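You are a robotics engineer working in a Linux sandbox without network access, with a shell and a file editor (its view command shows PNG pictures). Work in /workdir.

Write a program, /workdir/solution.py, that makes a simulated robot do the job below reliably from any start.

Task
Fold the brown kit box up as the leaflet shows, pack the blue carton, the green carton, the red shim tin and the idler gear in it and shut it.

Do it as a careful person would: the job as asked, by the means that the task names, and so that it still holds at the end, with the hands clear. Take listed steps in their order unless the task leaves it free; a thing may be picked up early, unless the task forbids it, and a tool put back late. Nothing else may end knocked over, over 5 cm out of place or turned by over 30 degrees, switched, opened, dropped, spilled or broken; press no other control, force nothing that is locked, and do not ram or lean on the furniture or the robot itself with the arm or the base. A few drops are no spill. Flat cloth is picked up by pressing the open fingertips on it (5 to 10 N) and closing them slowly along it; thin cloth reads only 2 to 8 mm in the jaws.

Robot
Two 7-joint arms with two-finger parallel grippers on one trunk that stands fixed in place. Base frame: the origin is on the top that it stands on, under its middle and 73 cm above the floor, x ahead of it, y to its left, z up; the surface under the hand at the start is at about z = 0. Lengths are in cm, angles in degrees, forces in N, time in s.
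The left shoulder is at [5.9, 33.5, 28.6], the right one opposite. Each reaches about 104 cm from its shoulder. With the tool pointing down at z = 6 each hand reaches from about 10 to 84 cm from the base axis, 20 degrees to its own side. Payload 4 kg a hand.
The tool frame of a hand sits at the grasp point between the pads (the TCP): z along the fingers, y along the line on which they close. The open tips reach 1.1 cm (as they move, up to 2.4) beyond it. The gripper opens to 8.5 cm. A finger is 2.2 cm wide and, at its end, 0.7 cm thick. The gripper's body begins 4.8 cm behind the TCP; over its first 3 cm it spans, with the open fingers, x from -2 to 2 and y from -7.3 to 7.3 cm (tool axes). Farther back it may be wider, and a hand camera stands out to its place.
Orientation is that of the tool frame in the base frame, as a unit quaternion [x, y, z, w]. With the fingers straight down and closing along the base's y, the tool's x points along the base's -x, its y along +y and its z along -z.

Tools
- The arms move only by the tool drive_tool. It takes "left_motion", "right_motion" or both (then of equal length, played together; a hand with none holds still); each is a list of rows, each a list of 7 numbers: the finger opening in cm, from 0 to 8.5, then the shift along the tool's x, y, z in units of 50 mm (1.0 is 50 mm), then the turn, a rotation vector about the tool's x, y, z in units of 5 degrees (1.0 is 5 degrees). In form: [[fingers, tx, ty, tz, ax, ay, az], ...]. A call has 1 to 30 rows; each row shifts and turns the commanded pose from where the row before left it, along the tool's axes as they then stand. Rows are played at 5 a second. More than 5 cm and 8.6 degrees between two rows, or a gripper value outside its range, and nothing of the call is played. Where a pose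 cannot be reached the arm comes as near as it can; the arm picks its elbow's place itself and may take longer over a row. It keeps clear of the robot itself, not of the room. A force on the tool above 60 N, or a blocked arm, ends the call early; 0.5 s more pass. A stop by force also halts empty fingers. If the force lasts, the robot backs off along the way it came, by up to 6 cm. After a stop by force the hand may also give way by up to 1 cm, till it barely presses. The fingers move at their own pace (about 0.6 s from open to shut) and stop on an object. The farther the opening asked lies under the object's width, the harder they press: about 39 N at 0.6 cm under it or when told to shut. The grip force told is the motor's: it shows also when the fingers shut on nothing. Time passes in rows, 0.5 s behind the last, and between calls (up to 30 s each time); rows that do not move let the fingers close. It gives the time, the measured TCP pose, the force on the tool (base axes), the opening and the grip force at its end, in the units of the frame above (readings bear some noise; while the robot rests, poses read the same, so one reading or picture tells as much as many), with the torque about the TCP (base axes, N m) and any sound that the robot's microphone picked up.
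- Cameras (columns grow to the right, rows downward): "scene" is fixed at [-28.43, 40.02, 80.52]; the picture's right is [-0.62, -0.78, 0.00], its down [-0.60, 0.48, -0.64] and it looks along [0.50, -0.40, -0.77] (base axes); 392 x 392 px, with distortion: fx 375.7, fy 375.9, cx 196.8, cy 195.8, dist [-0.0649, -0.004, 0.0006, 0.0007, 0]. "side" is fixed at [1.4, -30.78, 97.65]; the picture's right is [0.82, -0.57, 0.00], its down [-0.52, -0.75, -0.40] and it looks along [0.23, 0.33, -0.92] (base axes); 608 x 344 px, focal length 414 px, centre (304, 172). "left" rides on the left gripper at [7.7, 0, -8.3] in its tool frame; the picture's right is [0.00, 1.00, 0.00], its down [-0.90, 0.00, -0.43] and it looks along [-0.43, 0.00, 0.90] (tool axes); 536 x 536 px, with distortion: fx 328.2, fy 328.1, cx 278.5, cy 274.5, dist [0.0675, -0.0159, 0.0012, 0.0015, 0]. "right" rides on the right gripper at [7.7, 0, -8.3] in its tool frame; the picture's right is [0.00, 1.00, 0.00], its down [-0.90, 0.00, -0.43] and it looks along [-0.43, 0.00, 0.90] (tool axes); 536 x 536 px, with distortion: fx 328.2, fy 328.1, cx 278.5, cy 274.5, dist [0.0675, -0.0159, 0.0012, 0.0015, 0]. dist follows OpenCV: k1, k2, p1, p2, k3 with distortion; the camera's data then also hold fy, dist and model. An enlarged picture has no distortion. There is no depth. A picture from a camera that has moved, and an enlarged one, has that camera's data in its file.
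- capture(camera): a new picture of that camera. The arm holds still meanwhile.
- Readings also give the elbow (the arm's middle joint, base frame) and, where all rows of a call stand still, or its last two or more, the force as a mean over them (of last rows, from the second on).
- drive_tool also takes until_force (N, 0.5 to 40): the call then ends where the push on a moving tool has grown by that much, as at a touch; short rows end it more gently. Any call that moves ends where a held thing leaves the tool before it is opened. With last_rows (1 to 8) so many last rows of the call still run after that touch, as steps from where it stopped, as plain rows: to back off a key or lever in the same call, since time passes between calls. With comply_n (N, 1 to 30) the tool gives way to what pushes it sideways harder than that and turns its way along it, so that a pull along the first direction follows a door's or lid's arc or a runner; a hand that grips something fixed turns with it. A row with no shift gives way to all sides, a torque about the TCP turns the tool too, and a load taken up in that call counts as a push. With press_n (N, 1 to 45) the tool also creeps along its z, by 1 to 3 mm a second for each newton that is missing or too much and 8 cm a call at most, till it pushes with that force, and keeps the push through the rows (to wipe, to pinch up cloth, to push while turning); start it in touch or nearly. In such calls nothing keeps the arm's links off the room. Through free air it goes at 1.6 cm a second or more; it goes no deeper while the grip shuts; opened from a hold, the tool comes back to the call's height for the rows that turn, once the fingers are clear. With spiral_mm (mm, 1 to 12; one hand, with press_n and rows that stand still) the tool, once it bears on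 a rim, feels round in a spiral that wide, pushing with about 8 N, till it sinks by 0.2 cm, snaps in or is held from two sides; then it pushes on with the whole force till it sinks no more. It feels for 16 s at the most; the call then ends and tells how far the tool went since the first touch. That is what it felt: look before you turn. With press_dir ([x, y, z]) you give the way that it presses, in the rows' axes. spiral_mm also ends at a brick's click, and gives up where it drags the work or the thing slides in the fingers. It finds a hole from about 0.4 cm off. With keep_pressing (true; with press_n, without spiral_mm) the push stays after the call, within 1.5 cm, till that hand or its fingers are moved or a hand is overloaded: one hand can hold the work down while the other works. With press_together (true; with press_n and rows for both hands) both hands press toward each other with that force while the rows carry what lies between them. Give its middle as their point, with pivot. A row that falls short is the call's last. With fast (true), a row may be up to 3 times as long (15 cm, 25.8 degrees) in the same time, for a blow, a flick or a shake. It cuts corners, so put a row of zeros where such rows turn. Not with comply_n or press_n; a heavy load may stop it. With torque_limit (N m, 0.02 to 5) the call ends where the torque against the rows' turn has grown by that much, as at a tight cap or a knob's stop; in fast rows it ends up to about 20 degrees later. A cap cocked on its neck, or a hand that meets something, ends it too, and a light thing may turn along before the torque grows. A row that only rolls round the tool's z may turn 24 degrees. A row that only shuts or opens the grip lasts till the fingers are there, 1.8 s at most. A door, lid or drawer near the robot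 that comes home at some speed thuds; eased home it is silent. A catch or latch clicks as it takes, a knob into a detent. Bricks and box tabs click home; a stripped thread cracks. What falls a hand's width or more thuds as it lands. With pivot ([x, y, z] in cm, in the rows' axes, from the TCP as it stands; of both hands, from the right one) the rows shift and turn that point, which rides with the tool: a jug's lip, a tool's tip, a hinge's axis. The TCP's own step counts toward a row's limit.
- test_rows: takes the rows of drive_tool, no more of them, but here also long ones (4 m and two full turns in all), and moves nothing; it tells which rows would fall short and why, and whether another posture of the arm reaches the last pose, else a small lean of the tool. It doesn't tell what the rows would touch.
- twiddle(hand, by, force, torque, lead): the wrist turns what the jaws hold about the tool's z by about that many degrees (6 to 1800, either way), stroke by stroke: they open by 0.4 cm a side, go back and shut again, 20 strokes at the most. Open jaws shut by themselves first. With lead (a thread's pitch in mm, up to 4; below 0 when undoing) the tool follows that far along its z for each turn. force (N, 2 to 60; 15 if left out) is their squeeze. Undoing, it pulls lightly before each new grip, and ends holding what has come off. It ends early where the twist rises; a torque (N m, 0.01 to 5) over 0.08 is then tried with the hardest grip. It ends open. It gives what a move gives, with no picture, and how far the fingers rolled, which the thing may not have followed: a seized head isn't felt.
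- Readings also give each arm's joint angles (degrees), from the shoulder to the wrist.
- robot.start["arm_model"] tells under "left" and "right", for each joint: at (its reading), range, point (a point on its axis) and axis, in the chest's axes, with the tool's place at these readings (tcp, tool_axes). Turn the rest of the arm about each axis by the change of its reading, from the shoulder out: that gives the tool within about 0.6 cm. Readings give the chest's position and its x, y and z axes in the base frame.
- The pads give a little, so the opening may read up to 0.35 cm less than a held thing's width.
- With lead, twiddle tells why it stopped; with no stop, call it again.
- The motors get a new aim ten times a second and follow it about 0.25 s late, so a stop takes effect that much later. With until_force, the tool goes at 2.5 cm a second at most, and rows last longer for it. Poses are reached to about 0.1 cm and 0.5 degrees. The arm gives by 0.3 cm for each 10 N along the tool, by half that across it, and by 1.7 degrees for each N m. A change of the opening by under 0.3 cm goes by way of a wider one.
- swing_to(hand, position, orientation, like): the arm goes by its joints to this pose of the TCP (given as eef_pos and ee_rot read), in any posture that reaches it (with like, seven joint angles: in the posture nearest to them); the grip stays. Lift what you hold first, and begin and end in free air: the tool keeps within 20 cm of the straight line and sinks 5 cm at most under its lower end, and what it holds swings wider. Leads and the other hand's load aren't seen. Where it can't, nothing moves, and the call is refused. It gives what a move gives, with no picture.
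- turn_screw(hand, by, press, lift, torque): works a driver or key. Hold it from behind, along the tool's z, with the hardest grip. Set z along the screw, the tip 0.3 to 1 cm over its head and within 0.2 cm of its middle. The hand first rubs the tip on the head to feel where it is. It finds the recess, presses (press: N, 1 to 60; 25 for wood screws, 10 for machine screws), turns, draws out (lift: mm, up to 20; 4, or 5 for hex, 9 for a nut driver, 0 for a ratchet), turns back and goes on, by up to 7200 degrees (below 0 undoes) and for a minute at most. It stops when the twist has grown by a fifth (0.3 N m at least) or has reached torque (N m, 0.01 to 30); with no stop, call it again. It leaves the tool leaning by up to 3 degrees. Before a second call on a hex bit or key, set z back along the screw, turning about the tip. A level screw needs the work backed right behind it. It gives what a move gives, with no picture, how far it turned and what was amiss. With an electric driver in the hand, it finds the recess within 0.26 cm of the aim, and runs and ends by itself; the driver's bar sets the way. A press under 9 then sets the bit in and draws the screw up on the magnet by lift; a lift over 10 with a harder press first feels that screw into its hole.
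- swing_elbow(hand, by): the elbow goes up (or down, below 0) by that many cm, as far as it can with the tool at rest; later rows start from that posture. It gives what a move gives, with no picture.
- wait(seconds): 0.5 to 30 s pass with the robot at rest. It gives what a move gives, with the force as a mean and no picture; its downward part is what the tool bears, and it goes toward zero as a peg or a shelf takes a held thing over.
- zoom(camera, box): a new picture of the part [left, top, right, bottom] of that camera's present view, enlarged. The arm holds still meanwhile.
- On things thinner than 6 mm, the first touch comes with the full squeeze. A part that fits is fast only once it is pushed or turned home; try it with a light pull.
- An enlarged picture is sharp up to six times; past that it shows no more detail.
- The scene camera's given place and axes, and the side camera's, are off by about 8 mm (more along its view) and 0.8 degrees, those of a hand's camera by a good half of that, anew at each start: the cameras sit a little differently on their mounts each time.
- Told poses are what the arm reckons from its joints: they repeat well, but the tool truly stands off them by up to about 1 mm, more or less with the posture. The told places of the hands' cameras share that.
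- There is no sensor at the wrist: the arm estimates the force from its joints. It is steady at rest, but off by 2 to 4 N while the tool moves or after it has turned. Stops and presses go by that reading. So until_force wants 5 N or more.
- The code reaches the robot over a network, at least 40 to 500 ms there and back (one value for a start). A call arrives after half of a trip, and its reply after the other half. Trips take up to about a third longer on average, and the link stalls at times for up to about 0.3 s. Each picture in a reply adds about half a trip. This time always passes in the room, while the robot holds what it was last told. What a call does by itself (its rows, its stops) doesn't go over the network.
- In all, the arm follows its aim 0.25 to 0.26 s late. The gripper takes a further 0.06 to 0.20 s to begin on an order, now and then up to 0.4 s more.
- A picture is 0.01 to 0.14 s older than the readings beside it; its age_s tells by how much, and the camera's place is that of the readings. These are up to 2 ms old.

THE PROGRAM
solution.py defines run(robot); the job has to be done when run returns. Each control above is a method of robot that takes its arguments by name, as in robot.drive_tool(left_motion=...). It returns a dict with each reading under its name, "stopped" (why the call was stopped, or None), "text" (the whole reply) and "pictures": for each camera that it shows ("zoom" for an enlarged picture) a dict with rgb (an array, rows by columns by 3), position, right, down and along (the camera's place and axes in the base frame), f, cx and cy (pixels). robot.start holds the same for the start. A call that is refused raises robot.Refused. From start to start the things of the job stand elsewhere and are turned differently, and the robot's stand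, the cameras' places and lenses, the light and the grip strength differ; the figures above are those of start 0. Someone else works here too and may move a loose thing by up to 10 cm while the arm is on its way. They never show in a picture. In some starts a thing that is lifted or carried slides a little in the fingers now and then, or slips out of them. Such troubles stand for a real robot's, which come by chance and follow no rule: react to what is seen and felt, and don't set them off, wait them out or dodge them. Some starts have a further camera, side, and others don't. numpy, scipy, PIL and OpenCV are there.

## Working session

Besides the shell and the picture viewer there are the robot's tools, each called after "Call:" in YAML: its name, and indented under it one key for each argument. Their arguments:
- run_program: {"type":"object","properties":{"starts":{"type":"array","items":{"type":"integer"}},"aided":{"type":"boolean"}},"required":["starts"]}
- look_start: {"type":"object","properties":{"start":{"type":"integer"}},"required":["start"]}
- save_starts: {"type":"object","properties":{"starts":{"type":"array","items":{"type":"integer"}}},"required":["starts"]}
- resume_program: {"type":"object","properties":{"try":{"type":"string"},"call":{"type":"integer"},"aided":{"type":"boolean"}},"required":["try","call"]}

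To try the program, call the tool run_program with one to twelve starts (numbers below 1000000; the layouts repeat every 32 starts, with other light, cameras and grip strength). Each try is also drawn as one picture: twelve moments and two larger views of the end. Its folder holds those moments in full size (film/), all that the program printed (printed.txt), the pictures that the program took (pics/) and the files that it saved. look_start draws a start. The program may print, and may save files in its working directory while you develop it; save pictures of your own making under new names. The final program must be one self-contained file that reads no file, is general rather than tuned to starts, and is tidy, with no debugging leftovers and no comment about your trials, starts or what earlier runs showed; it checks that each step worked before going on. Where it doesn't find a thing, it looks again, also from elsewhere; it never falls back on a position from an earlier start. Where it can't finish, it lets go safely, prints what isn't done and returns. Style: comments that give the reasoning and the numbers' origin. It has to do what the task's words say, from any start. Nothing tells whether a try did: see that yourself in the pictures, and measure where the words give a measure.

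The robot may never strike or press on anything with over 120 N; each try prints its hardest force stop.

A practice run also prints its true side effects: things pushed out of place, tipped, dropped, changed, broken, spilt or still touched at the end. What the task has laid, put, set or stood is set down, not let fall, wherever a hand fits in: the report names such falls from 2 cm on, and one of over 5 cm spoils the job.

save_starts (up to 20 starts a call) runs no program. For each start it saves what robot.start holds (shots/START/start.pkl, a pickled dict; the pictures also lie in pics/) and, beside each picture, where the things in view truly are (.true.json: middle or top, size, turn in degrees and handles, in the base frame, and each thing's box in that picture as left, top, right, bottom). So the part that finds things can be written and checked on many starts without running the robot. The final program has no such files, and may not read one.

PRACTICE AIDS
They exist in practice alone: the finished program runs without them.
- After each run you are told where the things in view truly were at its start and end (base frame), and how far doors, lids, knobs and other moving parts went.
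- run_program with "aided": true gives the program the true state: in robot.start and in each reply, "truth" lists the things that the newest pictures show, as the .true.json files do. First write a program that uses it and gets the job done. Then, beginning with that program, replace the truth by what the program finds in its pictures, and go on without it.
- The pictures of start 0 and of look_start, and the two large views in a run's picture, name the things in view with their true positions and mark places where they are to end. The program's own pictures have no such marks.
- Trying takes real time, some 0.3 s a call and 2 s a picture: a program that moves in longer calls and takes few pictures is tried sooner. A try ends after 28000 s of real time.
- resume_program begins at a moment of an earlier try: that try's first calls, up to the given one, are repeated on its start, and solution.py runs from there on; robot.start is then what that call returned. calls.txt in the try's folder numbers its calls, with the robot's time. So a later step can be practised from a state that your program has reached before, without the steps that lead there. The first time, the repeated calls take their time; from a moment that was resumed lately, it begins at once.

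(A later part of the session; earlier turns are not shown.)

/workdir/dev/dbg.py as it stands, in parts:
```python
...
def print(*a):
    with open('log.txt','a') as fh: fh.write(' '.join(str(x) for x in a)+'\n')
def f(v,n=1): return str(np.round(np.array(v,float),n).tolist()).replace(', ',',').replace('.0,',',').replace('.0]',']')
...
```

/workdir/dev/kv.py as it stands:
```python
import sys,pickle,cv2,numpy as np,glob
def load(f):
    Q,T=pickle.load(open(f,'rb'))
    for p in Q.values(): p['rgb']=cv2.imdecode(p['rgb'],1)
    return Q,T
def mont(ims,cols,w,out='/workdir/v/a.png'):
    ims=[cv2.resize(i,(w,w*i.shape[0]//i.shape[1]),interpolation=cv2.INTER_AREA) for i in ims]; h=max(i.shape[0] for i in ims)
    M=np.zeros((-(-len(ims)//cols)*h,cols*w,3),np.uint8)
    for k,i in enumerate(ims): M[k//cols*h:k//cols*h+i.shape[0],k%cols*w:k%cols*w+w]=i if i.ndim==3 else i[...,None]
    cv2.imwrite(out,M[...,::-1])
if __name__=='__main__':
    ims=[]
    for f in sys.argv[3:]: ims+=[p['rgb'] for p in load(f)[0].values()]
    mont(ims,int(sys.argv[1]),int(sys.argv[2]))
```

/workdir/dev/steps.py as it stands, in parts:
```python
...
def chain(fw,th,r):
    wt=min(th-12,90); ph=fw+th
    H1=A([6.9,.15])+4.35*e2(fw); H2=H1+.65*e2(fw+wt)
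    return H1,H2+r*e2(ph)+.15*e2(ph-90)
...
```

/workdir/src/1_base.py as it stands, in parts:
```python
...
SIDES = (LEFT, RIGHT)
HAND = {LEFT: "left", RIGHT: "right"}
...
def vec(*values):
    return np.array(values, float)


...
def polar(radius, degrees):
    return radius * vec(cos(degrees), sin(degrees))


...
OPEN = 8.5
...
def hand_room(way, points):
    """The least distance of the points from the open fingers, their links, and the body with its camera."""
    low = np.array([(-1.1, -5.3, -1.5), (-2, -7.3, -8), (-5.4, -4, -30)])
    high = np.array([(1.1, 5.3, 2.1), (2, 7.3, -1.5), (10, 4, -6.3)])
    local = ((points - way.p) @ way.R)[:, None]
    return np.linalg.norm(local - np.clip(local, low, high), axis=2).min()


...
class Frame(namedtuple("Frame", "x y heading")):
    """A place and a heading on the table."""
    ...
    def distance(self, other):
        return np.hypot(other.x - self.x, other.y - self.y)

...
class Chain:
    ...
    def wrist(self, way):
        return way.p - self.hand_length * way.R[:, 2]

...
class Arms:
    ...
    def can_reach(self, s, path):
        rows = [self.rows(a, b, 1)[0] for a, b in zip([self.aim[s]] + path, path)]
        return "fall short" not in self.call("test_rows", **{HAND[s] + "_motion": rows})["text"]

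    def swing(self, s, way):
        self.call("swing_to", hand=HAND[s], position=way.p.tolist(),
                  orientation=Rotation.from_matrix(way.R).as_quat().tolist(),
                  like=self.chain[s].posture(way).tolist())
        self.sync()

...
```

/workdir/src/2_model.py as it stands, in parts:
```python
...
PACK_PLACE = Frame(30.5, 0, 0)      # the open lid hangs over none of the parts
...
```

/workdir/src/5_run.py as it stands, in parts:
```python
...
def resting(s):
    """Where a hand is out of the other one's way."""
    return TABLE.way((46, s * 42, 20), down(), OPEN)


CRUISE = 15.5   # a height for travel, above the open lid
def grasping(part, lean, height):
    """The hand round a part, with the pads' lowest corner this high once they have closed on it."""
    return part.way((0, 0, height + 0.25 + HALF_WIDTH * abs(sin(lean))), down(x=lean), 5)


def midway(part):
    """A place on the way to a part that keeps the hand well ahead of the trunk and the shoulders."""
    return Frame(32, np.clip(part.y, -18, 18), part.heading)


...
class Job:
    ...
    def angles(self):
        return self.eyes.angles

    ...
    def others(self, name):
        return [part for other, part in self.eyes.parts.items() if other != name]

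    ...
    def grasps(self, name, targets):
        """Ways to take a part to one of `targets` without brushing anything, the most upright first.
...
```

```bash
cd /workdir && cat dev/dbg.py; ls runs/075_start109; sed -n 185,245p runs/075_start109/calls.txt | cut -c1-260; cat runs/075_start109/printed.txt | cut -c1-300 | tail -30
```

```text
# ======== debug layer
import pickle, time, traceback
def print(*a):
    with open('log.txt','a') as fh: fh.write(' '.join(str(x) for x in a)+'\n')
def f(v,n=1): return str(np.round(np.array(v,float),n).tolist()).replace(', ',',').replace('.0,',',').replace('.0]',']')
TR={}; SEEN={}; G={'n':0,'t':0,'call':0,'w0':time.time()}
NAMES={'front wall':'front','wall top':'top','inner wall':'inner','back wall':'back','lid':'lid','lid flap':'flap'}
for k_,w_ in((1,'right'),(-1,'left')):
    NAMES.update({w_+' side':('side',k_),w_+' front ear':('front ear',k_),w_+' back ear':('back ear',k_),w_+' lid wing':('wing',k_)})
def short(k): return k if isinstance(k,str) else ''.join(w[0] for w in k[0].split())+'+-'[k[1]<0]
def absorb(r):
    for t in r.get('truth') or []: TR[t['name'].replace('brown kit box','').strip() or 'box']=t
def truth_state():
    b=TR['box']
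    return (Frame(*b['centre'][:2],wrap(b['yaw']-90)),{v:TR.get(k,{}).get('now',0) for k,v in NAMES.items()},
            {n:Frame(*TR[n]['centre'][:2],TR[n]['yaw']) for n in PARTS if n in TR})
def keep(tag,P):
    G['n']+=1
    if FAKE: return
    Q={c:{k:(cv2.imencode('.png',v)[1] if k=='rgb' else v) for k,v in p.items()} for c,p in P.items()}
    T=None
    if TR: b,a,p=truth_state(); T=(tuple(b),a,{k:tuple(v) for k,v in p.items()},dict(TR))
    pickle.dump((Q,T),open(f"k{G['n']:03d}_{tag}.pkl",'wb'))
def state(tag):
    o=''
    if TR:
        b,a,P=truth_state()
        for n,p in P.items():
            if n in SEEN and np.hypot(p.x-SEEN[n].x,p.y-SEEN[n].y)>2.2: tag+=f' [{n[0]}{f(b.local((p.x,p.y,0))[:2] if np.hypot(p.x-b.x,p.y-b.y)<9 else p[:2])}]'
            SEEN[n]=p
        o=f(b)+' '+' '.join(f'{short(k)}={v:.0f}' for k,v in a.items() if abs(v-SEEN.get(k,0))>1.5 and not SEEN.update({k:v}))
    print(f"#{G['call']} t{G['t']:.0f} {tag}",o)
FAKE=False; VERBOSE=set(); G['in']=[]
_call=Arms.call
def call(self,control,**kw):
    r=_call(self,control,**kw); absorb(r); G['call']+=1; G['t']=r.get('t',G['t'])
    if control=='capture': keep(G.get('tag','look'),r['pictures'])
    if r.get('stopped'): print('   STOP',G['call'],str(r['stopped']).replace('the force on the tool changed by as much as was asked','touch')[:90].split('; the commanded')[0])
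    for l in r['text'].split('\n'):
        if 'out of reach' in l or 'heard' in l: print('   NOTE',G['call'],l[:170])
    if control=='drive_tool' and G['in'] and G['in'][-1] not in('measure','survey') and not FAKE:
        b=G['job'].box; o=f"#{G['call']} {G['in'][0]} "+' '.join(f"{HAND[s][0]}{f(b.local(self.pose(s)[0]+self.pose(s)[1][:,2]*2.39))}F{f(r[HAND[s]+'_ft_force'],0)}g{self.gap(s)}" for s in SIDES if HAND[s]+'_motion' in kw)
        if TR:
            tb,ta,_=truth_state(); S=G.setdefault('seen',{})
            o+=' '+f([*b.local((tb.x,tb.y,0))[:2],wrap(tb.heading-b.heading)])+' '+' '.join(f'{short(k)}={v:.0f}' for k,v in ta.items() if abs(v-S.get(k,0))>1.5 and not S.update({k:v}))
        with open('v.txt','a') as fh: fh.write(o.replace('g0.0','')+'\n')
    if control=='drive_tool' and VERBOSE&set(G['in']):
        b=G['job'].box
        state('  . '+' '.join(f"{HAND[s][0]}{f(b.local(self.pose(s)[0]+self.pose(s)[1][:,2]*2.39))}F{f(r[HAND[s]+'_ft_force'],0)}g{self.gap(s)}" for s in SIDES if HAND[s]+'_motion' in kw))
    return r
Arms.call=call
def traced(fn):
    def g(*a,**k):
        G['in'].append(fn.__name__)
        try: return fn(*a,**k)
        finally:
            G['in'].pop(); G.setdefault('did',[]).append(fn.__name__)
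            if fn.__name__ in('measure','survey','raise_lid','fold_wing'): state(','.join(x for x in G.pop('did') if x!='measure')+G.pop('pin','')+G.pop('fit',''))
    return g
for n_ in 'drag raise_side fold_ear roll_front catch_front lock_front carry raise_lid fold_wing fold_flap shut_lid'.split(): globals()[n_]=traced(globals()[n_])
Eyes.measure=traced(Eyes.measure); Eyes.survey=traced(Eyes.survey); Job.transfer=traced(Job.transfer)
_fit=fit_box; _find=find_box
def fit_box(views,box,angles,creases,mounts=()):
    r=_fit(views,box,angles,creases,mounts); return told(*r,creases,mounts) if len(mounts) else r
def find_box(views,guesses,creases): return told(*_find(views,guesses,creases),creases,())
def told(b,a,q,creases,mounts):
    G['fit']=f' q{q:.2f}'
    if TR:
        tb,ta,_=truth_state(); e=vec(b.x-tb.x,b.y-tb.y,wrap(b.heading-tb.heading))
        if np.hypot(*e[:2])>.35 or abs(e[2])>1.5: G['fit']+=' ERR'+f(e)
    else: G['fit']+=f(b)+f([a[c] for c in creases],0)
    if q<.7: print('   LOWQ',G['fit'],f(b),f([a[c] for c in creases],0))
    if len(mounts): pickle.dump(dict(zip(SIDES,mounts)),open('mount.p','wb'))
    return b,a,q
_pin=Eyes.pinpoint
def pin(self,s,expected,ways,floor=0.):
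    G['tag']='pin_'+(list(expected)[0].split()[0] if len(expected)==1 else 'all')
    try: _pin(self,s,expected,ways,floor)
    finally: G.pop('tag')
    for name in expected:
        p=self.parts.get(name)
        if not p: G['pin']=G.get('pin','')+f' {name[0]} MISS'; continue
        t=truth_state()[2].get(name,p) if TR else p
        G['pin']=G.get('pin','')+f' {name[0]} e{p.distance(t):.1f}'+(f(self.box.local((t.x,t.y,0))[:2]) if floor else '')
Frame.local=lambda self,points:(np.asarray(points, float) - (self.x, self.y, 0)) @ turn("z", self.heading)
Eyes.pinpoint=pin
_init=Job.__init__
def init(self,robot): G['job']=self; _init(self,robot)
Job.__init__=init
_run=run
def run(robot):
    absorb(robot.start)
    try: (globals().get('experiment') or _run)(robot)
    except GiveUp as e: print("GIVEUP",e)
    except Exception: print(traceback.format_exc()[-900:].replace("  File","  file"))
    state('end'); print('wall',round(time.time()-G['w0']))

def rep(tag=''):
    a=G['job'].arms; b=G['job'].box; r=a.reading
    state(f'{tag} '+' '.join(f"{HAND[s][0]}{f(b.local(a.pose(s)[0]+a.pose(s)[1][:,2]*2.39),2)}F{f(r[HAND[s]+'_ft_force'],0)}g{a.gap(s)}" for s in SIDES))
def snap(p,size=20,cam='scene'):
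    a=G['job'].arms; c=a.call('capture',camera=cam)['pictures'][cam]
    d=G['job'].box.world(p)-c['position']; z=d@c['along']; u=c['cx']+c['f']*(d@c['right'])/z; v=c['cy']+c['f']*(d@c['down'])/z; h=size/2*c['f']/z
    H,W=c['rgb'].shape[:2]
    try: a.call('zoom',camera=cam,box=[int(max(u-h,0)),int(max(v-h,0)),int(min(u+h,W)),int(min(v+h,H))])
    except Trouble as e: print(e)
def begin(robot):
    if 'arm_model' not in robot.start: robot.start['arm_model']=ARM_MODEL
    j=Job(robot); j.eyes.box,a,j.eyes.parts=truth_state(); j.eyes.angles.update(a)
    for n in PARTS:
        if PARTS[n][1] and n in j.eyes.parts: j.eyes.parts[n]=j.eyes.parts[n]._replace(heading=0)
    for s in SIDES:
        if j.arms.reading[HAND[s]+'_finger_force']>10: j.arms.aim[s]=j.arms.aim[s]._replace(gap=0)
    return j,j.arms,j.box
ARM_MODEL={'left': {'at': [27.89, 25.01, 56.83, 81.3, -20.82, 84.7, -151.73], 'range': [[-175.0, 175.0], [-126.0, 126.0], [-175.0, 175.0], [2.0, 145.0], [-175.0, 175.0], [-117.0, 117.0], [-175.0, 175.0]], 'point': [[6.0, 33.0, -12.83], [6.25, 33.48, 0.0], [14.41, 29.88, 19.07], [22.54, 25.18, 37.91], [41.07, 34.49, 35.77], [50.37, 39.47, 34.8], [50.39, 39.46, 18.06]], 'axis': [[0.0, 0.0, -1.0], [0.4678, 0.8838, 0.0], [0.3737, -0.1978, 0.9062], [-0.4145, 0.8384, 0.3539], [0.8768, 0.4721, -0.0916], [-0.4741, 0.8805, 0.0], [0.0008, 0.0004, -1.0]], 'slides': [False, False, False, False, False, False, False], 'tcp': [50.4, 39.47, 3.85], 'tool_axes': [[-1.0, -0.0005, -0.0008], [-0.0005, 1.0, 0.0004], [0.0008, 0.0004, -1.0]]}, 'right': {'at': [38.06, 18.11, -6.31, 89.7, 2.06, 72.3, 135.31], 'range': [[-175.0, 175.0], [-126.0, 126.0], [-175.0, 175.0], [2.0, 145.0], [-175.0, 175.0], [-117.0, 117.0], [-175.0, 175.0]], 'point': [[6.0, -33.0, -12.83], [6.33, -33.42, 0.0], [11.87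, -29.89, 20.0], [16.58, -25.41, 40.02], [30.25, -10.99, 33.71], [37.42, -3.88, 30.49], [37.41, -3.86, 13.74]], 'axis': [[0.0, 0.0, 1.0], [-0.6165, 0.7874, 0.0], [-0.2447, -0.1916, -0.9505], [-0.6949, 0.7183, 0.0341], [-0.6774, -0.6699, 0.3039], [-0.7032, 0.711, -0.0002], [-0.0002, 0.0, 1.0]], 'slides': [False, False, False, False, False, False, False], 'tcp': [37.41, -3.86, -0.46], 'tool_axes': [[-1.0, 0.0002, -0.0002], [0.0002, 1.0, 0.0], [0.0002, 0.0, -1.0]]}}

def once():
    _a=Job.achieve
    Job.achieve=lambda s,w,a,d,c=(),tries=1:_a(s,w,a,d,c,tries if tries>4 else (1 if 'lock' in w else 2))

def split(n=1):
    _m=Arms.move
    def move(self,paths,wait=0.,**o):
        N=max(map(len,paths.values()))
        for i in range(0,N,n): _m(self,{s:p[i:i+n] or p[-1:] for s,p in paths.items()},wait*(i+n>=N),**o)
    Arms.move=move
calls.txt
film
film.png
k001_look.pkl
k002_look.pkl
k003_look.pkl
k004_look.pkl
k005_look.pkl
k006_look.pkl
k007_look.pkl
k008_look.pkl
k009_look.pkl
k010_look.pkl
k011_look.pkl
k012_look.pkl
k013_look.pkl
k014_look.pkl
k015_look.pkl
k016_look.pkl
k017_look.pkl
k018_look.pkl
k019_look.pkl
k020_look.pkl
k021_look.pkl
k022_look.pkl
k023_look.pkl
k024_look.pkl
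k025_look.pkl
k026_look.pkl
k027_look.pkl
k028_look.pkl
k029_pin_green.pkl
k030_look.pkl
k031_look.pkl
k032_pin_green.pkl
k033_pin_green.pkl
k034_look.pkl
k035_look.pkl
k036_pin_green.pkl
k037_look.pkl
k038_look.pkl
k039_pin_green.pkl
k040_look.pkl
k041_look.pkl
k042_pin_green.pkl
k043_pin_green.pkl
k044_look.pkl
k045_look.pkl
k046_pin_green.pkl
k047_look.pkl
k048_look.pkl
log.txt
mount.p
pics
printed.txt
solution.py
v.txt
185 423.5 s drive_tool
186 424.7 s drive_tool
187 426.0 s drive_tool
188 427.2 s drive_tool
189 428.3 s drive_tool
190 431.2 s drive_tool
191 431.6 s capture
192 432.1 s capture
193 434.0 s drive_tool
194 436.4 s drive_tool
195 436.8 s test_rows
196 437.1 s test_rows
197 438.4 s drive_tool
198 438.8 s test_rows
199 439.1 s test_rows
200 439.4 s test_rows
201 439.8 s test_rows
202 440.1 s test_rows
203 440.4 s test_rows
204 440.8 s test_rows
205 441.1 s test_rows
206 441.5 s test_rows
207 441.8 s test_rows
208 442.2 s test_rows
209 442.5 s test_rows
210 442.8 s test_rows
211 443.2 s test_rows
212 443.5 s test_rows
213 443.8 s test_rows
214 448.7 s drive_tool
215 450.1 s drive_tool
216 451.5 s drive_tool
217 451.9 s capture
218 453.4 s drive_tool
219 455.6 s drive_tool
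220 457.8 s drive_tool
221 458.8 s drive_tool
222 460.3 s drive_tool
223 461.7 s drive_tool
224 462.8 s drive_tool
225 464.4 s drive_tool
226 465.9 s drive_tool
227 467.1 s drive_tool
228 468.1 s drive_tool
229 471.5 s drive_tool
230 471.8 s capture
231 472.4 s capture
232 474.2 s drive_tool
233 476.7 s drive_tool
234 477.0 s test_rows
235 477.3 s test_rows
236 478.6 s drive_tool
237 479.0 s test_rows
238 479.3 s test_rows
239 479.6 s test_rows
240 480.0 s test_rows
241 480.3 s test_rows
242 480.6 s test_rows
243 481.0 s test_rows
244 481.3 s test_rows
245 481.6 s test_rows
```

```bash
cd /workdir && cat runs/075_start109/log.txt | cut -c1-260; grep -n "transfer" runs/075_start109/v.txt | sed -n 1,40p | cut -c1-160; cat runs/075_start109/printed.txt | head
```

```text
   LOWQ  q0.42 ERR[-0,-0,-1.7] [24.2,5,377.3] []
#9 t28 survey q0.97 [24.2,5,19] 
#16 t40 drag q1.00 [22.5,0.4,1] 
#24 t62 raise_side q1.00 [22.4,0,2] s+=87 fe+=-33 be+=-33
#32 t84 raise_side q1.00 [22.3,0.3,1] s-=87 fe-=-35 be-=-35
#40 t102 fold_ear q1.00 [22.3,0.3,1] fe+=88
#48 t120 fold_ear q1.00 [22.3,0.3,1] fe-=89
#60 t164 roll_front q1.00 [23.3,0.5,-1] front=51 top=56 inner=55
   NOTE 69 heard: click, click
#76 t203 catch_front q1.00 [23.3,0.7,0] front=89 top=90 inner=89 s+=89 fe+=90 s-=89
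#85 t218 carry q0.98 [31.7,0.1,0] 
#93 t233 fold_ear q0.98 [31.7,0.1,0] be+=89
#101 t249 fold_ear q0.97 [31.7,0.1,0] top=88 be-=91
#110 t271 raise_lid [31.8,0,0] inner=92 lid=8
   STOP 115 stopped in row 16 (left hand): the held thing left the tool
   STOP 116 stopped in row 1 (left hand): the held thing left the tool
#119 t294 fold_wing [31.9,-0.5,-1] back=80 w+=97
   STOP 129 stopped in row 16 (right hand): the held thing left the tool
   STOP 130 stopped in row 1 (right hand): the held thing left the tool
   STOP 131 stopped in row 1 (right hand): the held thing left the tool
#134 t329 fold_wing [31.8,0.4,0] w-=93
#149 t361 fold_flap q0.97 [30.3,-1,20] top=86 lid=0 flap=45
#159 t378 carry q0.78 [30.5,0,0] inner=94 back=39
Trouble while trying to pack the green carton: the green carton is not squarely in the fingers
#176 t408 transfer g e0.2 q0.81 [g[8.1,-27.1]] [30.5,0,0] 
Trouble while trying to pack the green carton: the green carton has moved
#193 t434 transfer g e0.1 q0.79 [30.5,0,0] 
   NOTE 221 left hand out of reach, approached as far as the arm can: row 1 (row 1: the arm would meet the robot's body; short by 0.3 cm and 0.0 degrees)
   NOTE 224 left hand out of reach, approached as far as the arm can: row 1 (row 1: the arm would meet the robot's body; short by 2.5 cm and 0.0 degrees)
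Trouble while trying to pack the green carton: a pose is out of reach
#232 t474 transfer,transfer g e0.1 q0.78 [30.5,0,0] 
   NOTE 257 left hand out of reach, approached as far as the arm can: row 1 (row 1: the arm would meet the robot's body; short by 1.4 cm and 4.0 degrees)
Trouble while trying to pack the green carton: a pose is out of reach
#266 t508 transfer,transfer g e0.1 q0.81 [30.5,0,0] 
   NOTE 282 left hand out of reach, approached as far as the arm can: row 1 (row 1: the arm would meet the robot's body; short by 0.3 cm and 0.0 degrees)
Trouble while trying to pack the green carton: a pose is out of reach
#293 t549 transfer,transfer g e0.0 q0.81 [30.5,0,0] 
   NOTE 307 left hand out of reach, approached as far as the arm can: row 1 (row 1: the arm would meet the robot's body; short by 0.5 cm and 0.0 degrees)
Trouble while trying to pack the green carton: a pose is out of reach
#318 t586 transfer,transfer g e0.0 q0.82 [30.5,0,0] 
Stopped: could not pack the green carton. Not done: packing the parts, shutting the lid.
#322 t590 end [30.5,0,0] 
wall 859
97:#160 transfer l[15.6,42.1,18.9]F[-4,-1,-3]g8.47 r[15.6,-41.9,18.7]F[4,1,-2]g8.5 [0.1,0.1,-0] 
98:#162 transfer l[-19.4,-19.2,15.5]F[-3,-1,-1]g8.47 [0.1,0.1,-0] 
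99:#163 transfer l[-19.4,-19.2,5]F[-1,-0,-0]g8.47 [0.1,0.1,-0] 
100:#164 transfer l[-19.3,-19.2,5]F[-2,-1,-1]g8.47 [0.1,0.1,-0] 
101:#166 transfer l[-19,-19.1,3]F[-2,-1,-1]g8.47 [0.1,0.1,-0] 
102:#167 transfer l[-19,-19,-0.1]F[-1,1,-1]g8.47 [0.1,0.1,-0] 
103:#168 transfer l[-19,-19.1,0.2]F[-2,0,4] [0.1,0.1,-0] 
104:#169 transfer l[1.6,-18,15.5]F[-1,1,-1] [0.1,0.1,-0] 
105:#177 transfer l[15.5,42.1,19]F[-2,-1,-4]g8.5 r[15.8,-41.9,18.7]F[4,2,-1]g8.5 [0.1,0,0.1] 
106:#179 transfer l[-19.1,-19.1,15.5]F[-2,-0,-5]g8.5 [0.1,0,0.1] 
107:#180 transfer l[-19,-19.1,4.9]F[-1,1,-4]g8.5 [0.1,0,0.1] 
108:#181 transfer l[-19,-19.1,5]F[-2,0,-4]g8.5 [0.1,0,0.1] 
109:#183 transfer l[-19.1,-19.2,15.5]F[-1,1,-5]g8.5 [0.1,0,0.1] 
110:#185 transfer l[1.6,-18,15.5]F[-2,1,-4]g8.5 [0.1,0,0.1] 
111:#194 transfer l[15.4,42.1,19]F[-2,0,-4]g8.5 r[15.8,-42,18.7]F[4,2,-1]g8.5 [0.1,0,0.1] 
112:#197 transfer l[15.4,42,19]F[-2,0,-4]g8.5 r[15.8,-41.9,18.7]F[4,2,-1]g8.5 [0.1,0,0.1] 
113:#214 transfer l[-22.2,-27.3,15.9]F[-2,1,-2]g8.5 [0.1,0,0.1] 
114:#215 transfer l[-22.1,-27.3,5.4]F[-2,-1,-1]g8.5 [0.1,0,0.1] 
115:#216 transfer l[-22.1,-27.3,5.4]F[-4,0,-2]g8.5 [0.1,0,0.1] 
116:#218 transfer l[-22.2,-27.3,3.4]F[-2,-1,-3]g8.5 [0.1,0,0.1] 
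117:#219 transfer l[-22.2,-27.2,0.3]F[1,1,-0]g8.5 [0.1,0,0.1] 
118:#220 transfer l[-22.2,-27.2,0.4]F[2,0,0]g5.77 [0.1,0,0.1] 
119:#221 transfer l[-22.2,-27.2,1.7]F[0,0,-1]g5.77 [0.1,0,0.1] 
120:#222 transfer l[-22.2,-27.2,0.5]F[0,-1,-0]g5.77 [0.1,0,0.1] 
121:#223 transfer l[-22.2,-27.2,0.5]F[0,0,-0]g6.93 [0.1,0,0.1] 
122:#224 transfer l[-22.2,-27.2,1.9]F[-0,-1,-0]g6.93 [0.1,0,0.1] 
123:#233 transfer l[15.6,42.1,18.5]F[-1,-0,-0]g8.5 r[15.6,-42,18.6]F[4,2,-2]g8.5 [0.1,0.1,-0] 
124:#236 transfer l[15.6,42,18.6]F[-2,1,1]g8.5 r[15.6,-41.9,18.6]F[3,1,-2]g8.5 [0.1,0.1,-0] 
125:#253 transfer l[-22.4,-27.2,16.1]F[0,-0,-0]g8.5 [0.1,0.1,-0] 
126:#254 transfer l[-22.4,-27.3,5.6]F[-0,0,-1]g8.5 [0.1,0.1,-0] 
127:#255 transfer l[-22.4,-27.2,5.6]F[-1,-1,-1]g8.5 [0.1,0.1,-0] 
128:#257 transfer l[-22.5,-27.4,4.9]F[0,0,0]g8.5 [0.1,0.1,-0] 
129:#258 transfer l[1.5,-18.3,16.2]F[-1,1,0]g8.5 [0.1,0.1,-0] 
130:#267 transfer l[15.7,42,18.9]F[-0,1,0]g8.5 r[15.7,-41.9,18.7]F[4,3,-2]g8.5 [0.1,0,0.2] 
131:#270 transfer l[15.7,41.9,18.9]F[-2,1,0]g8.5 r[15.7,-41.9,18.8]F[4,2,-2]g8.5 [0.1,0,0.2] 
132:#273 transfer l[-22.2,-27.6,16.1]F[0,-0,-0]g8.5 [0.1,0,0.2] 
133:#274 transfer l[-22.2,-27.6,5.6]F[-1,1,0]g8.5 [0.1,0,0.2] 
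134:#275 transfer l[-22.2,-27.6,5.6]F[-1,0,0]g8.5 [0.1,0,0.2] 
135:#277 transfer l[-22.2,-27.6,16.1]F[1,1,-1]g8.5 [0.1,0,0.2] 
136:#279 transfer l[-22.2,-27.6,3.6]F[-1,0,-0]g8.5 [0.1,0,0.2] 
```

```bash
cd /workdir && cat src/2_model.py && cat dev/cover.py
```

```text
# ---------------------------------------------------------------- the box and the parts

# Creases and panel widths, measured on rectified pictures of the flat blank.
CARD = 0.3
WALL_X, WALL_Y, WALL = 6.9, 9.15, 4.3   # the bottom's half length and width, a wall's height
EAR_X = 6.6                             # the ears' creases
TOP_X, INNER_X, END_X = 11.25, 11.9, 16.2   # the front wall's two top creases and its cut end
LID, FLAP = 12.8, 3.4                   # lengths of the lid and of its flap
WING_Y = 8.7                            # the wings' creases
DOUBLE_X = 6.6                          # middle of the finished, three-ply front wall
TUCK_X, TUCK_Y = 5.7, 8.0               # flap and wings come down between here and the walls


def mirrored(*half):
    return [*half, *((x, -y) for x, y in reversed(half))]


# Each panel: its parent, its crease's distance from the middle, the bearing in which it
# lies beyond that crease, and its outline on the flat blank.
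PANELS = {
    "bottom": (None, 0, 0, mirrored((WALL_X, WALL_Y), (-WALL_X, WALL_Y))),
    "front": ("bottom", WALL_X, 0, mirrored((TOP_X, 9.25), (WALL_X, 9.25))),
    "top": ("front", TOP_X, 0, mirrored((INNER_X, 8.95), (TOP_X, 8.95))),
    "inner": ("top", INNER_X, 0, mirrored((END_X, 8.65), (INNER_X, 8.95))),
    "back": ("bottom", WALL_X, 180, mirrored((-WALL_X, 9.2), (-11.2, 9.2))),
    "lid": ("back", 11.2, 180, mirrored((-11.2, 8.75), (-24, 8.75))),
    "flap": ("lid", 24, 180, mirrored((-24, 8.4), (-26.2, 8.3), (-27.4, 7.4))),
}
for side in SIDES:
    PANELS.update({(name, side): (*hinge, [(x, side * y) for x, y in outline]) for name, *hinge, outline in (
        ("side", "bottom", WALL_Y, side * 90, [(6.65, WALL_Y), (6.65, 13.45), (-6.65, 13.45), (-6.65, WALL_Y)]),
        ("front ear", ("side", side), EAR_X, 0, [(6.6, 9.5), (12.2, 9.5), (12.2, 12.3), (10.2, 13.3), (6.6, 13.3)]),
        ("back ear", ("side", side), EAR_X, 180, [(-6.6, 9.5), (-11.7, 9.5), (-11.7, 12.3), (-9.7, 13.3), (-6.6, 13.3)]),
        ("wing", "lid", WING_Y, side * 90, [(-11.9, WING_Y), (-13.4, 11), (-15.8, 12.15), (-22.1, 12.15), (-23.4, WING_Y)]),
    )})

FRONT = ["front", "top", "inner"]
EARS = {(ear, side) for ear in ("front ear", "back ear") for side in SIDES}
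LID_PARTS = ["back", "lid", "flap", ("wing", LEFT), ("wing", RIGHT)]

# The shapes in which the card comes to rest when a crease has been worked on.
SHAPES = {
    "front": [dict(zip(FRONT + [("side", LEFT), ("side", RIGHT)], angles))
              for angles in ((0, 30, 40), (51, 56, 48), (90, 80, 99, 90, 90))],
    "back": [dict(zip(LID_PARTS, angles)) for angles in ((38, 5), (38, 5, 45, 96, 96))],
    "lid": [dict(zip(LID_PARTS, angles)) for angles in ((40, 47, 50, 96, 96), (87, 80, 90, 95, 95), (87, 94, 85, 95, 95))],
}
for side in SIDES:
    SHAPES["side", side] = [{("side", side): 87, ("front ear", side): -35, ("back ear", side): -35}]
SHAPES.update({ear: [{ear: 88}] for ear in EARS})


def slabs(box, angles):
    """Each panel's corners on the table, as [outer face, inner face], for the creases' angles."""
    placed, corners = {None: (turn("z", box.heading), vec(box.x, box.y, CARD / 2))}, {}
    for name, (parent, distance, toward, outline) in PANELS.items():
        R, shift = placed[parent]
        fold = turn("z", toward) @ turn("y", -angles.get(name, 0)) @ turn("z", -toward)
        crease = vec(*polar(distance, toward), 0)
        R, shift = placed[name] = R @ fold, shift + R @ (crease - fold @ crease)
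        corners[name] = np.array([[(x, y, z) for x, y in outline] for z in (-CARD / 2, CARD / 2)]) @ R.T + shift
    return corners


def is_inside(box, place):
    x, y, _ = box.relative(place)
    return abs(x) < WALL_X and abs(y) < WALL_Y


def lid_slope(angles):
    """By how much the lid stands open."""
    return 180 - angles["back"] - angles["lid"]


GEAR = "idler gear"
# Size (length, width, height) and whether the part is round.
PARTS = {
    "blue carton": ((5.0, 5.0, 2.0), False),
    "green carton": ((5.2, 4.4, 1.8), False),
    "red shim tin": ((4.8, 4.8, 1.8), True),
    GEAR: ((4.2, 4.2, 1.7), True),
}

# Where the box is worked on.  The trunk's bracket ends at x = 7; the table may end at
# x = 35, or the leaflet rise from x = 43; and a wrist cannot come within 25 cm of its shoulder.
FLAT_PLACE = Frame(22.5, 0, 0)      # a hand still fits beyond the flat front end
LID_PLACE = Frame(31.5, 0, 0)       # the hands reach the back ears and the upright lid
PACK_PLACE = Frame(30.5, 0, 0)      # the open lid hangs over none of the parts
SHUT_PLACE = Frame(30.5, -1.5, 20)  # turned, so that hands pass both the leaflet and the trunk


import sys,glob,pickle,json; sys.path.insert(0,'/workdir/dev')
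from kv import *
exec(''.join(open(p).read() for p in sorted(glob.glob('/workdir/src/[1-5]_*.py'))))
class R: pass
r=R(); r.start=pickle.load(open('/workdir/shots/0/start.pkl','rb'))
j=Job(r); e=j.eyes; e.box=PACK_PLACE
e.angles.update({'front':89,'top':84,'inner':95,'back':40,'lid':0,'flap':45})
for s in SIDES: e.angles.update({(k,s):a for k,a in(('side',89),('front ear',89),('back ear',89),('wing',95))})
pic=load(sorted(glob.glob('/workdir/runs/071_start62/k*'))[0])[0]; pic=list(pic.values())[0]
def view(w):
    p=dict(pic,position=w.p+w.R@vec(7.7,0,-8.3),right=w.R@vec(0,1,0),down=w.R@vec(-.9,0,-.43),along=w.R@vec(-.43,0,.9)); return View(p,Camera())
VS=[view(w) for ws in [e.stations(e.box)]+[e.lookout(*l) for l in e.LOOKOUTS] for w in ws.values()]
solids=[b.reshape(-1,3) for b in slabs(e.box,e.angles).values()]+[np.array([(*(polar(4.7,a)+(6,s*33)),z) for a in range(0,360,30) for z in(0,30)]) for s in SIDES]
from scipy.spatial import Delaunay
H=[Delaunay(b) for b in solids]
def seen(name,pl):
    B=part_body(name,pl)
    for v in VS:
        m=v.draw([B])>0; px=v.project(B)[0]
        if m.sum()>500 and v.hidden[m].mean()<.1 and px.min()>0 and px.max()<536:
            rays=np.linspace(B[4:],v.position,150).reshape(-1,3)
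            if not any((h.find_simplex(rays)>=0).any() for h in H): return True
P=[]
for f in glob.glob('/workdir/shots/*/pics/*scene.true.json'):
    T=json.load(open(f)); T=T if isinstance(T,list) else T.get('things',[])
    P+=[t['centre'][:2] for t in T if t['name'] in PARTS]
P=np.array(P); P[:,1]=-abs(P[:,1]); print(len(P))
name='green carton'
print('    '+''.join(f'{y:3d}' for y in range(-46,-5,2)))
for x in range(44,-7,-2):
    o=''
    for y in range(-46,-5,2):
        d=np.linalg.norm(P-(x,y),axis=1)
        if d.min()>10: o+='   '; continue
        if np.hypot(x-6,y+33)<7 or np.hypot(x,y)<8.5 or (20<x<40 and y>-12): o+='  #'; continue
        n=k=0
        for h in (0,30,60):
            e.parts={name:Frame(x,y,h)}
            a=bool(j.grasps(name,j.spots())); n+=a; k+=a or bool(j.grasps(name,[Frame(xx,s*25,0) for xx in(22,30) for s in SIDES]))
        o+=' '+(' ' if seen(name,Frame(x,y,20)) else '?')+('.' if n==3 else 'a' if k==3 else str(k))
    print(f'{x:3d} '+o)
```

```bash
cd /workdir && cp dev/x.py dev/x_old109.py && cat > dev/x.py <<'EOF'
def experiment(robot):
    j=Job(robot); a=j.arms
    for s in SIDES: a.swing(s,resting(s))
    rng=np.random.default_rng(0); out=[]
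    while len(out)<500:
        if rng.random()<.75:
            p=vec(6,-33)+polar(rng.uniform(5.5,12),rng.uniform(-60,170))
        else:
            p=polar(rng.uniform(8.5,14),rng.uniform(-120,-30))
        s=rng.choice(SIDES); yaw=rng.uniform(-150,150); lean=rng.choice([0,-12,12,-24,24,32,-32,40])
        src=Frame(*p,yaw); chain,other=a.chain[s],a.chain[-s]
        w=chain.wrist(grasping(src,lean,0))
        if not(25.5<np.linalg.norm(w-chain.shoulder)<69 and w[0]>-12 and np.linalg.norm((w-other.shoulder)[:2])>14 and np.linalg.norm(w[:2])>9): continue
        path=[grasping(pl,lean,h)._replace(gap=OPEN) for pl,h in [(midway(src),CRUISE),(src,CRUISE),(src,12),(src,8),(src,5),(src,3),(src,1.5),(src,0)]]
        rows=[a.rows(x,y,1)[0] for x,y in zip([a.aim[s]]+path,path)]
        try: t=robot.test_rows(**{HAND[s]+'_motion':rows})['text']
        except robot.Refused as e: t='REFUSED '+str(e)
        out.append((int(s),tuple(src),int(lean),t))
    pickle.dump(out,open('tests.p','wb'))
EOF
./mk dev/x.py
```

```text
(no output)
```

Call:
run_program:
  starts: [109]
  aided: true

```text
start 109: the program ran to its end; ended at 181 s after 502 calls; force stops 0; side effects: none; picture: runs/076_start109/film.png
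truly, at the start (base frame, cm): brown kit box middle [24.2, 5.0, 0.2], turned 109.0 degrees; blue carton middle [28.7, -22.1, 1.0], turned -47.0 degrees; brown kit box inside top [24.0, 5.0, 0.3], turned 109.0 degrees; green carton middle [11.2, -19.0, 0.9], turned 162.0 degrees; red shim tin middle [31.6, 29.0, 0.9], turned -112.0 degrees; idler gear middle [23.5, 24.6, 0.9], turned 50.0 degrees; brown kit box right front ear middle [29.4, 18.7, 0.2], turned to -0.0 degrees (shut 90.0, open 0.0); brown kit box inner wall middle [37.5, 9.5, 0.2], turned to 0.0 degrees (shut 90.0, open 0.0); brown kit box wall top middle [35.2, 8.7, 0.2], turned to -0.0 degrees (shut 90.0, open 0.0); brown kit box left front ear middle [36.6, -2.7, 0.2], turned to -0.0 degrees (shut 90.0, open 0.0); brown kit box front wall middle [32.8, 7.9, 0.2], turned to -0.0 degrees (shut 90.0, open 0.0); brown kit box left side middle [27.8, -5.7, 0.2], turned to 0.0 degrees (shut 90.0, open 0.0); brown kit box right side middle [20.6, 15.8, 0.2], turned to 0.0 degrees (shut 90.0, open 0.0); brown kit box left back ear middle [19.2, -8.5, 0.2], turned to 0.0 degrees (shut 90.0, open 0.0); brown kit box right back ear middle [12.1, 12.9, 0.2], turned to 0.0 degrees (shut 90.0, open 0.0); brown kit box back wall middle [15.6, 2.1, 0.2], turned to -0.0 degrees (shut 90.0, open 0.0)
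truly, at the end (base frame, cm): brown kit box middle [24.2, 5.0, 0.2], turned 109.0 degrees; blue carton middle [28.7, -22.1, 1.0], turned -47.0 degrees; brown kit box inside top [24.0, 5.0, 0.3], turned 109.0 degrees; green carton middle [11.2, -19.0, 0.9], turned 162.0 degrees; red shim tin middle [31.6, 29.0, 0.9], turned -112.0 degrees; idler gear middle [23.5, 24.6, 0.9], turned 50.0 degrees; brown kit box right front ear middle [29.4, 18.7, 0.2], turned to -0.0 degrees (shut 90.0, open 0.0); brown kit box inner wall middle [37.5, 9.5, 0.2], turned to 0.0 degrees (shut 90.0, open 0.0); brown kit box wall top middle [35.2, 8.7, 0.2], turned to -0.0 degrees (shut 90.0, open 0.0); brown kit box right side middle [20.6, 15.8, 0.2], turned to 0.0 degrees (shut 90.0, open 0.0); brown kit box front wall middle [32.8, 7.9, 0.2], turned to -0.0 degrees (shut 90.0, open 0.0)
truly, parts that move: brown kit box right front ear turns from 90 (shut) to 0 (open) degrees: -0 at the start, -0 to -0 on the way, -0 at the end; brown kit box inner wall turns from 90 (shut) to 0 (open) degrees: 0 at the start, 0 to 0 on the way, 0 at the end; brown kit box wall top turns from 90 (shut) to 0 (open) degrees: -0 at the start, -0 to -0 on the way, -0 at the end; brown kit box left front ear turns from 90 (shut) to 0 (open) degrees: -0 at the start, -0 to -0 on the way, -0 at the end; brown kit box front wall turns from 90 (shut) to 0 (open) degrees: -0 at the start, -0 to -0 on the way, -0 at the end; brown kit box left side turns from 90 (shut) to 0 (open) degrees: 0 at the start, 0 to 0 on the way, 0 at the end; brown kit box right side turns from 90 (shut) to 0 (open) degrees: 0 at the start, 0 to 0 on the way, 0 at the end; brown kit box left back ear turns from 90 (shut) to 0 (open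) degrees: 0 at the start, 0 to 0 on the way, 0 at the end
```

```bash
cd /workdir && cat > dev/cal.py <<'EOF'
import sys,glob,pickle,json,collections
exec(''.join(open(p).read() for p in sorted(glob.glob('/workdir/src/[1-5]_*.py'))))
T=pickle.load(open('/workdir/runs/076_start109/tests.p','rb'))
c=collections.Counter(re.sub(r'[\d.]+','N',t[3])[:200] for t in T)
for k,v in c.most_common(6): print(v,k)
print(next(t for t in T if 'body' in t[3]))
col=np.array([(*(polar(4.6,a)+(6,s*33)),z) for s in SIDES for a in range(0,360,20) for z in np.arange(0,33,1.5)])
trunk=np.array([(*polar(6.3,a),z) for a in range(0,360,20) for z in (0,2,4)]+[(x,y,z) for x in np.linspace(-7,7.5,8) for y in (-4.5,0,4.5) for z in range(4,13,2)])
rows=[]
for s,src,lean,t in T:
    src=Frame(*src); near='col' if np.hypot(src.x-6,src.y+33)<12.5 else 'trunk'
    r=min(hand_room(grasping(src,lean,z),col if near=='col' else trunk) for z in (0,4,8,12))
    rows.append((near,s,r,'body' if 'body' in t else 'short' if 'fall short' in t else 'ok'))
for near in('col','trunk'):
  for s in SIDES:
    print(near,s)
    for lo,hi in zip([0,.01,.5,1,1.5,2,2.5,3,4],[.01,.5,1,1.5,2,2.5,3,4,20]):
        print('  ',lo,hi,dict(collections.Counter(r[3] for r in rows if r[:2]==(near,s) and lo<=r[2]<hi)))
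EOF
python3 dev/cal.py
```

```text
211 every row is in reach
58 left hand would fall short: row N, N, N, N, N, N, N (row N: the arm would meet the other arm; short by N cm and N degrees; no clear posture reaches the last pose from here; it does with the tool turne
46 left hand would fall short: row N, N, N, N, N, N, N (row N: the arm would meet the robot's body; short by N cm and N degrees; no clear posture reaches the last pose from here)
30 left hand would fall short: row N, N, N, N, N, N, N (row N: the arm would meet the other arm; short by N cm and N degrees; no clear posture reaches the last pose from here)
25 left hand would fall short: row N, N, N, N, N, N, N (row N: the arm would meet the robot's body; short by N cm and N degrees; no clear posture reaches the last pose from here; it does with the tool tu
22 left hand would fall short: row N, N, N, N, N, N, N (row N: the arm would meet the robot's body; short by N cm and N degrees; another posture of the arm reaches the last pose)
(-1, (np.float64(10.122658278233288), np.float64(-6.761897338010143), 74.47455099052621), 40, "right hand would fall short: row 8 (row 8: the arm would meet the robot's body; short by 0.8 cm and 0.0 degrees; no clear posture reaches the last pose from here; it does with the tool turned by [3.0, 11.0, -10.0] degrees about the base axes)")
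col 1
   0 0.01 {'short': 93, 'body': 57, 'ok': 2}
   0.01 0.5 {'short': 10, 'ok': 6}
   0.5 1 {'ok': 7, 'short': 1, 'body': 4}
   1 1.5 {'short': 2, 'ok': 8}
   1.5 2 {'ok': 9, 'short': 1}
   2 2.5 {'ok': 6, 'body': 1}
   2.5 3 {'ok': 3}
   3 4 {'ok': 7, 'body': 3}
   4 20 {'ok': 6, 'body': 2}
col -1
   0 0.01 {'body': 7, 'short': 1, 'ok': 1}
   0.01 0.5 {'ok': 3, 'body': 2}
   0.5 1 {'ok': 7}
   1 1.5 {'ok': 4, 'short': 1}
   1.5 2 {'ok': 3}
   2 2.5 {'ok': 4}
   2.5 3 {'ok': 3}
   3 4 {'ok': 12}
   4 20 {'ok': 7, 'body': 1}
trunk 1
   0 0.01 {'ok': 56, 'body': 61}
   0.01 0.5 {'ok': 10, 'short': 1, 'body': 2}
   0.5 1 {'ok': 9}
   1 1.5 {'ok': 6, 'body': 1}
   1.5 2 {'ok': 5}
   2 2.5 {'ok': 2}
   2.5 3 {'ok': 2, 'short': 1}
   3 4 {'ok': 3}
   4 20 {}
trunk -1
   0 0.01 {'body': 37, 'ok': 15}
   0.01 0.5 {'ok': 2}
   0.5 1 {'ok': 1}
   1 1.5 {}
   1.5 2 {'ok': 1}
   2 2.5 {}
   2.5 3 {'ok': 1}
   3 4 {}
   4 20 {}
```

```bash
cd /workdir && cat > dev/cal2.py <<'EOF'
import sys,glob,pickle,json,collections
exec(''.join(open(p).read() for p in sorted(glob.glob('/workdir/src/[1-5]_*.py'))))
class R: pass
r=R(); r.start=pickle.load(open('/workdir/shots/0/start.pkl','rb'))
j=Job(r); e=j.eyes; e.box=PACK_PLACE
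e.angles.update({'front':89,'top':84,'inner':95,'back':40,'lid':0,'flap':45})
for s in SIDES: e.angles.update({(k,s):a for k,a in(('side',89),('front ear',89),('back ear',89),('wing',95))})
T=pickle.load(open('/workdir/runs/075_start109/k033_pin_green.pkl','rb'))[1]
e.parts={k:Frame(*v) for k,v in T[2].items()}; print(e.parts)
col=np.array([(*(polar(4.6,a)+(6,s*33)),z) for s in SIDES for a in range(0,360,20) for z in np.arange(0,33,1.5)])
free=[Frame(x, s * y, 0) for x in (22, 26, 30) for y in range(22, 40, 3) for s in SIDES]
free=sorted([f for f in free if all(f.distance(p) > 9.5 for p in j.others('green carton'))],key=Frame(30,-27,0).distance)
for i,(s,src,lean,t) in enumerate(j.grasps('green carton',free)[:60]):
    print(i+1,s,round(src.heading),lean,tuple(t),np.round([hand_room(grasping(src,lean,z),col) for z in(0,4,8,12)],1), np.round(j.arms.chain[s].wrist(grasping(src,lean,0))))
EOF
python3 dev/cal2.py; python3 - <<'EOF'
import pickle,glob
exec(''.join(open(p).read() for p in sorted(glob.glob('/workdir/src/[1-5]_*.py'))))
T=pickle.load(open('/workdir/runs/076_start109/tests.p','rb'))
col=np.array([(*(polar(4.6,a)+(6,s*33)),z) for s in SIDES for a in range(0,360,20) for z in np.arange(0,33,1.5)])
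for s,src,lean,t in T:
    src=Frame(*src)
    r=min(hand_room(grasping(src,lean,z),col) for z in (0,4,8,12))
    if np.hypot(src.x-6,src.y+33)<12.5 and r>.5 and 'short' in t: print(s,np.round(src),lean,round(r,1),t[26:130])
EOF
```

```text
{'blue carton': Frame(x=28.7, y=-22.1, heading=-47.0), 'green carton': Frame(x=8.1, y=-27.1, heading=159.0), 'red shim tin': Frame(x=31.6, y=29.0, heading=-112.0), 'idler gear': Frame(x=23.5, y=24.6, heading=50.0)}
1 1 69 24 (22, 34, 0) [0.2 0.4 0.6 0.2] [ 13. -15.  31.]
2 1 159 32 (22, 34, 0) [0. 0. 0. 0.] [ -8. -21.  29.]
3 1 10 24 (22, 34, 0) [0. 0. 0. 0.] [ 21. -25.  31.]
4 1 20 24 (22, 34, 0) [0. 0. 0. 0.] [ 21. -23.  31.]
5 1 30 24 (22, 34, 0) [0. 0. 0. 0.] [ 20. -20.  31.]
6 1 40 24 (22, 34, 0) [0. 0. 0. 0.] [ 18. -18.  31.]
7 1 50 24 (22, 34, 0) [0.  0.  0.2 0. ] [ 17. -17.  31.]
8 1 60 24 (22, 34, 0) [0.1 0.2 0.4 0.1] [ 15. -15.  31.]
9 1 -10 32 (22, 34, 0) [0. 0. 0. 0.] [ 25. -30.  29.]
10 1 0 32 (22, 34, 0) [0. 0. 0. 0.] [ 26. -27.  29.]
11 1 10 32 (22, 34, 0) [0. 0. 0. 0.] [ 25. -24.  29.]
12 1 20 32 (22, 34, 0) [0. 0. 0. 0.] [ 25. -21.  29.]
13 1 70 24 (22, 34, 0) [0.2 0.4 0.6 0.2] [ 13. -14.  31.]
14 1 30 32 (22, 34, 0) [0. 0. 0. 0.] [ 23. -18.  29.]
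15 1 40 32 (22, 34, 0) [0.  0.2 0.3 0. ] [ 22. -16.  29.]
16 1 50 32 (22, 34, 0) [0.4 0.7 0.6 0.4] [ 19. -14.  29.]
17 1 80 24 (22, 34, 0) [0.1 0.2 0.4 0.1] [ 10. -14.  31.]
18 1 90 24 (22, 34, 0) [0.  0.  0.2 0. ] [  8. -14.  31.]
19 1 100 24 (22, 34, 0) [0. 0. 0. 0.] [  6. -14.  31.]
20 1 110 24 (22, 34, 0) [0. 0. 0. 0.] [  4. -14.  31.]
21 1 100 32 (22, 34, 0) [0.  0.2 0.3 0. ] [  5. -10.  29.]
22 1 120 24 (22, 34, 0) [0. 0. 0. 0.] [  1. -15.  31.]
23 1 130 24 (22, 34, 0) [0. 0. 0. 0.] [ -1. -17.  31.]
24 1 140 24 (22, 34, 0) [0. 0. 0. 0.] [ -2. -18.  31.]
25 1 120 32 (22, 34, 0) [0. 0. 0. 0.] [ -1. -12.  29.]
26 1 130 32 (22, 34, 0) [0. 0. 0. 0.] [ -3. -14.  29.]
27 1 140 32 (22, 34, 0) [0. 0. 0. 0.] [ -5. -16.  29.]
28 1 150 32 (22, 34, 0) [0. 0. 0. 0.] [ -7. -18.  29.]
1 [  -4.  -29. -146.] 12 1.0 : row 2, 3, 4, 5, 6, 7, 8 (row 2: the arm would meet the other arm; short by 25.2 cm and 0.0 degrees; an
1 [  3. -21. 143.] 32 3.9 : row 2, 3, 4, 5, 6, 7, 8 (row 2: the arm would meet the robot's body; short by 26.1 cm and 0.0 degrees;
1 [ -4. -27. 122.] 24 4.4 : row 2, 3, 4, 5, 6, 7, 8 (row 2: the arm would meet the robot's body; short by 18.3 cm and 0.0 degrees;
1 [ -0. -26. -58.] -32 1.0 : row 2, 3, 4, 5, 6, 7, 8 (row 2: the arm would meet the other arm; short by 7.7 cm and 0.0 degrees; ano
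-1 [  14.  -42. -122.] 40 1.2 t: row 1, 2, 3, 4, 5, 6, 7, 8 (row 1: joint 4 at its end (1 is at the shoulder); short by 2.8 cm and 13.
1 [ -2. -26. 119.] 24 4.0 : row 2, 3, 4, 5, 6, 7, 8 (row 2: the arm would meet the robot's body; short by 13.6 cm and 0.0 degrees;
1 [  1. -24. 114.] 40 5.4 : row 2, 3, 4, 5, 6, 7, 8 (row 2: the arm would meet the robot's body; short by 5.3 cm and 0.0 degrees; 
1 [ -4. -26. -92.] -32 1.8 : row 2, 3, 4, 5, 6, 7, 8 (row 2: the arm would meet the other arm; short by 8.8 cm and 0.0 degrees; ano
1 [ -0. -29. 120.] 40 0.7 : row 2, 3, 4, 5, 6, 7, 8 (row 2: the arm would meet the robot's body; short by 12.6 cm and 0.0 degrees;
1 [ -2. -28. 107.] 24 2.2 : row 2, 3, 4, 5, 6, 7, 8 (row 2: the arm would meet the robot's body; short by 8.7 cm and 0.0 degrees; 
1 [  4. -23. 134.] 12 0.7 : row 2, 3, 4, 5, 6, 7, 8 (row 2: the arm would meet the robot's body; short by 18.7 cm and 0.0 degrees;
1 [  6. -23. 137.] 12 0.7 : row 2, 3, 4, 5, 6, 7, 8 (row 2: the arm would meet the robot's body; short by 18.6 cm and 0.0 degrees;
-1 [ -3. -26. 113.] 40 4.9 t: row 2, 3, 4, 5, 6, 7, 8 (row 2: the arm would meet the robot's body; short by 6.5 cm and 0.0 degrees;
1 [  0. -25. 110.] 32 4.0 : row 2, 3, 4, 5, 6, 7, 8 (row 2: the arm would meet the robot's body; short by 5.5 cm and 0.0 degrees; 
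1 [ -0. -29. 119.] 32 0.9 : row 2, 3, 4, 5, 6, 7, 8 (row 2: the arm would meet the robot's body; short by 13.1 cm and 0.0 degrees;
1 [ -3. -26. -99.] -32 1.4 : row 2, 3, 4, 5, 6, 7, 8 (row 2: the arm would meet the other arm; short by 10.0 cm and 0.0 degrees; an
```

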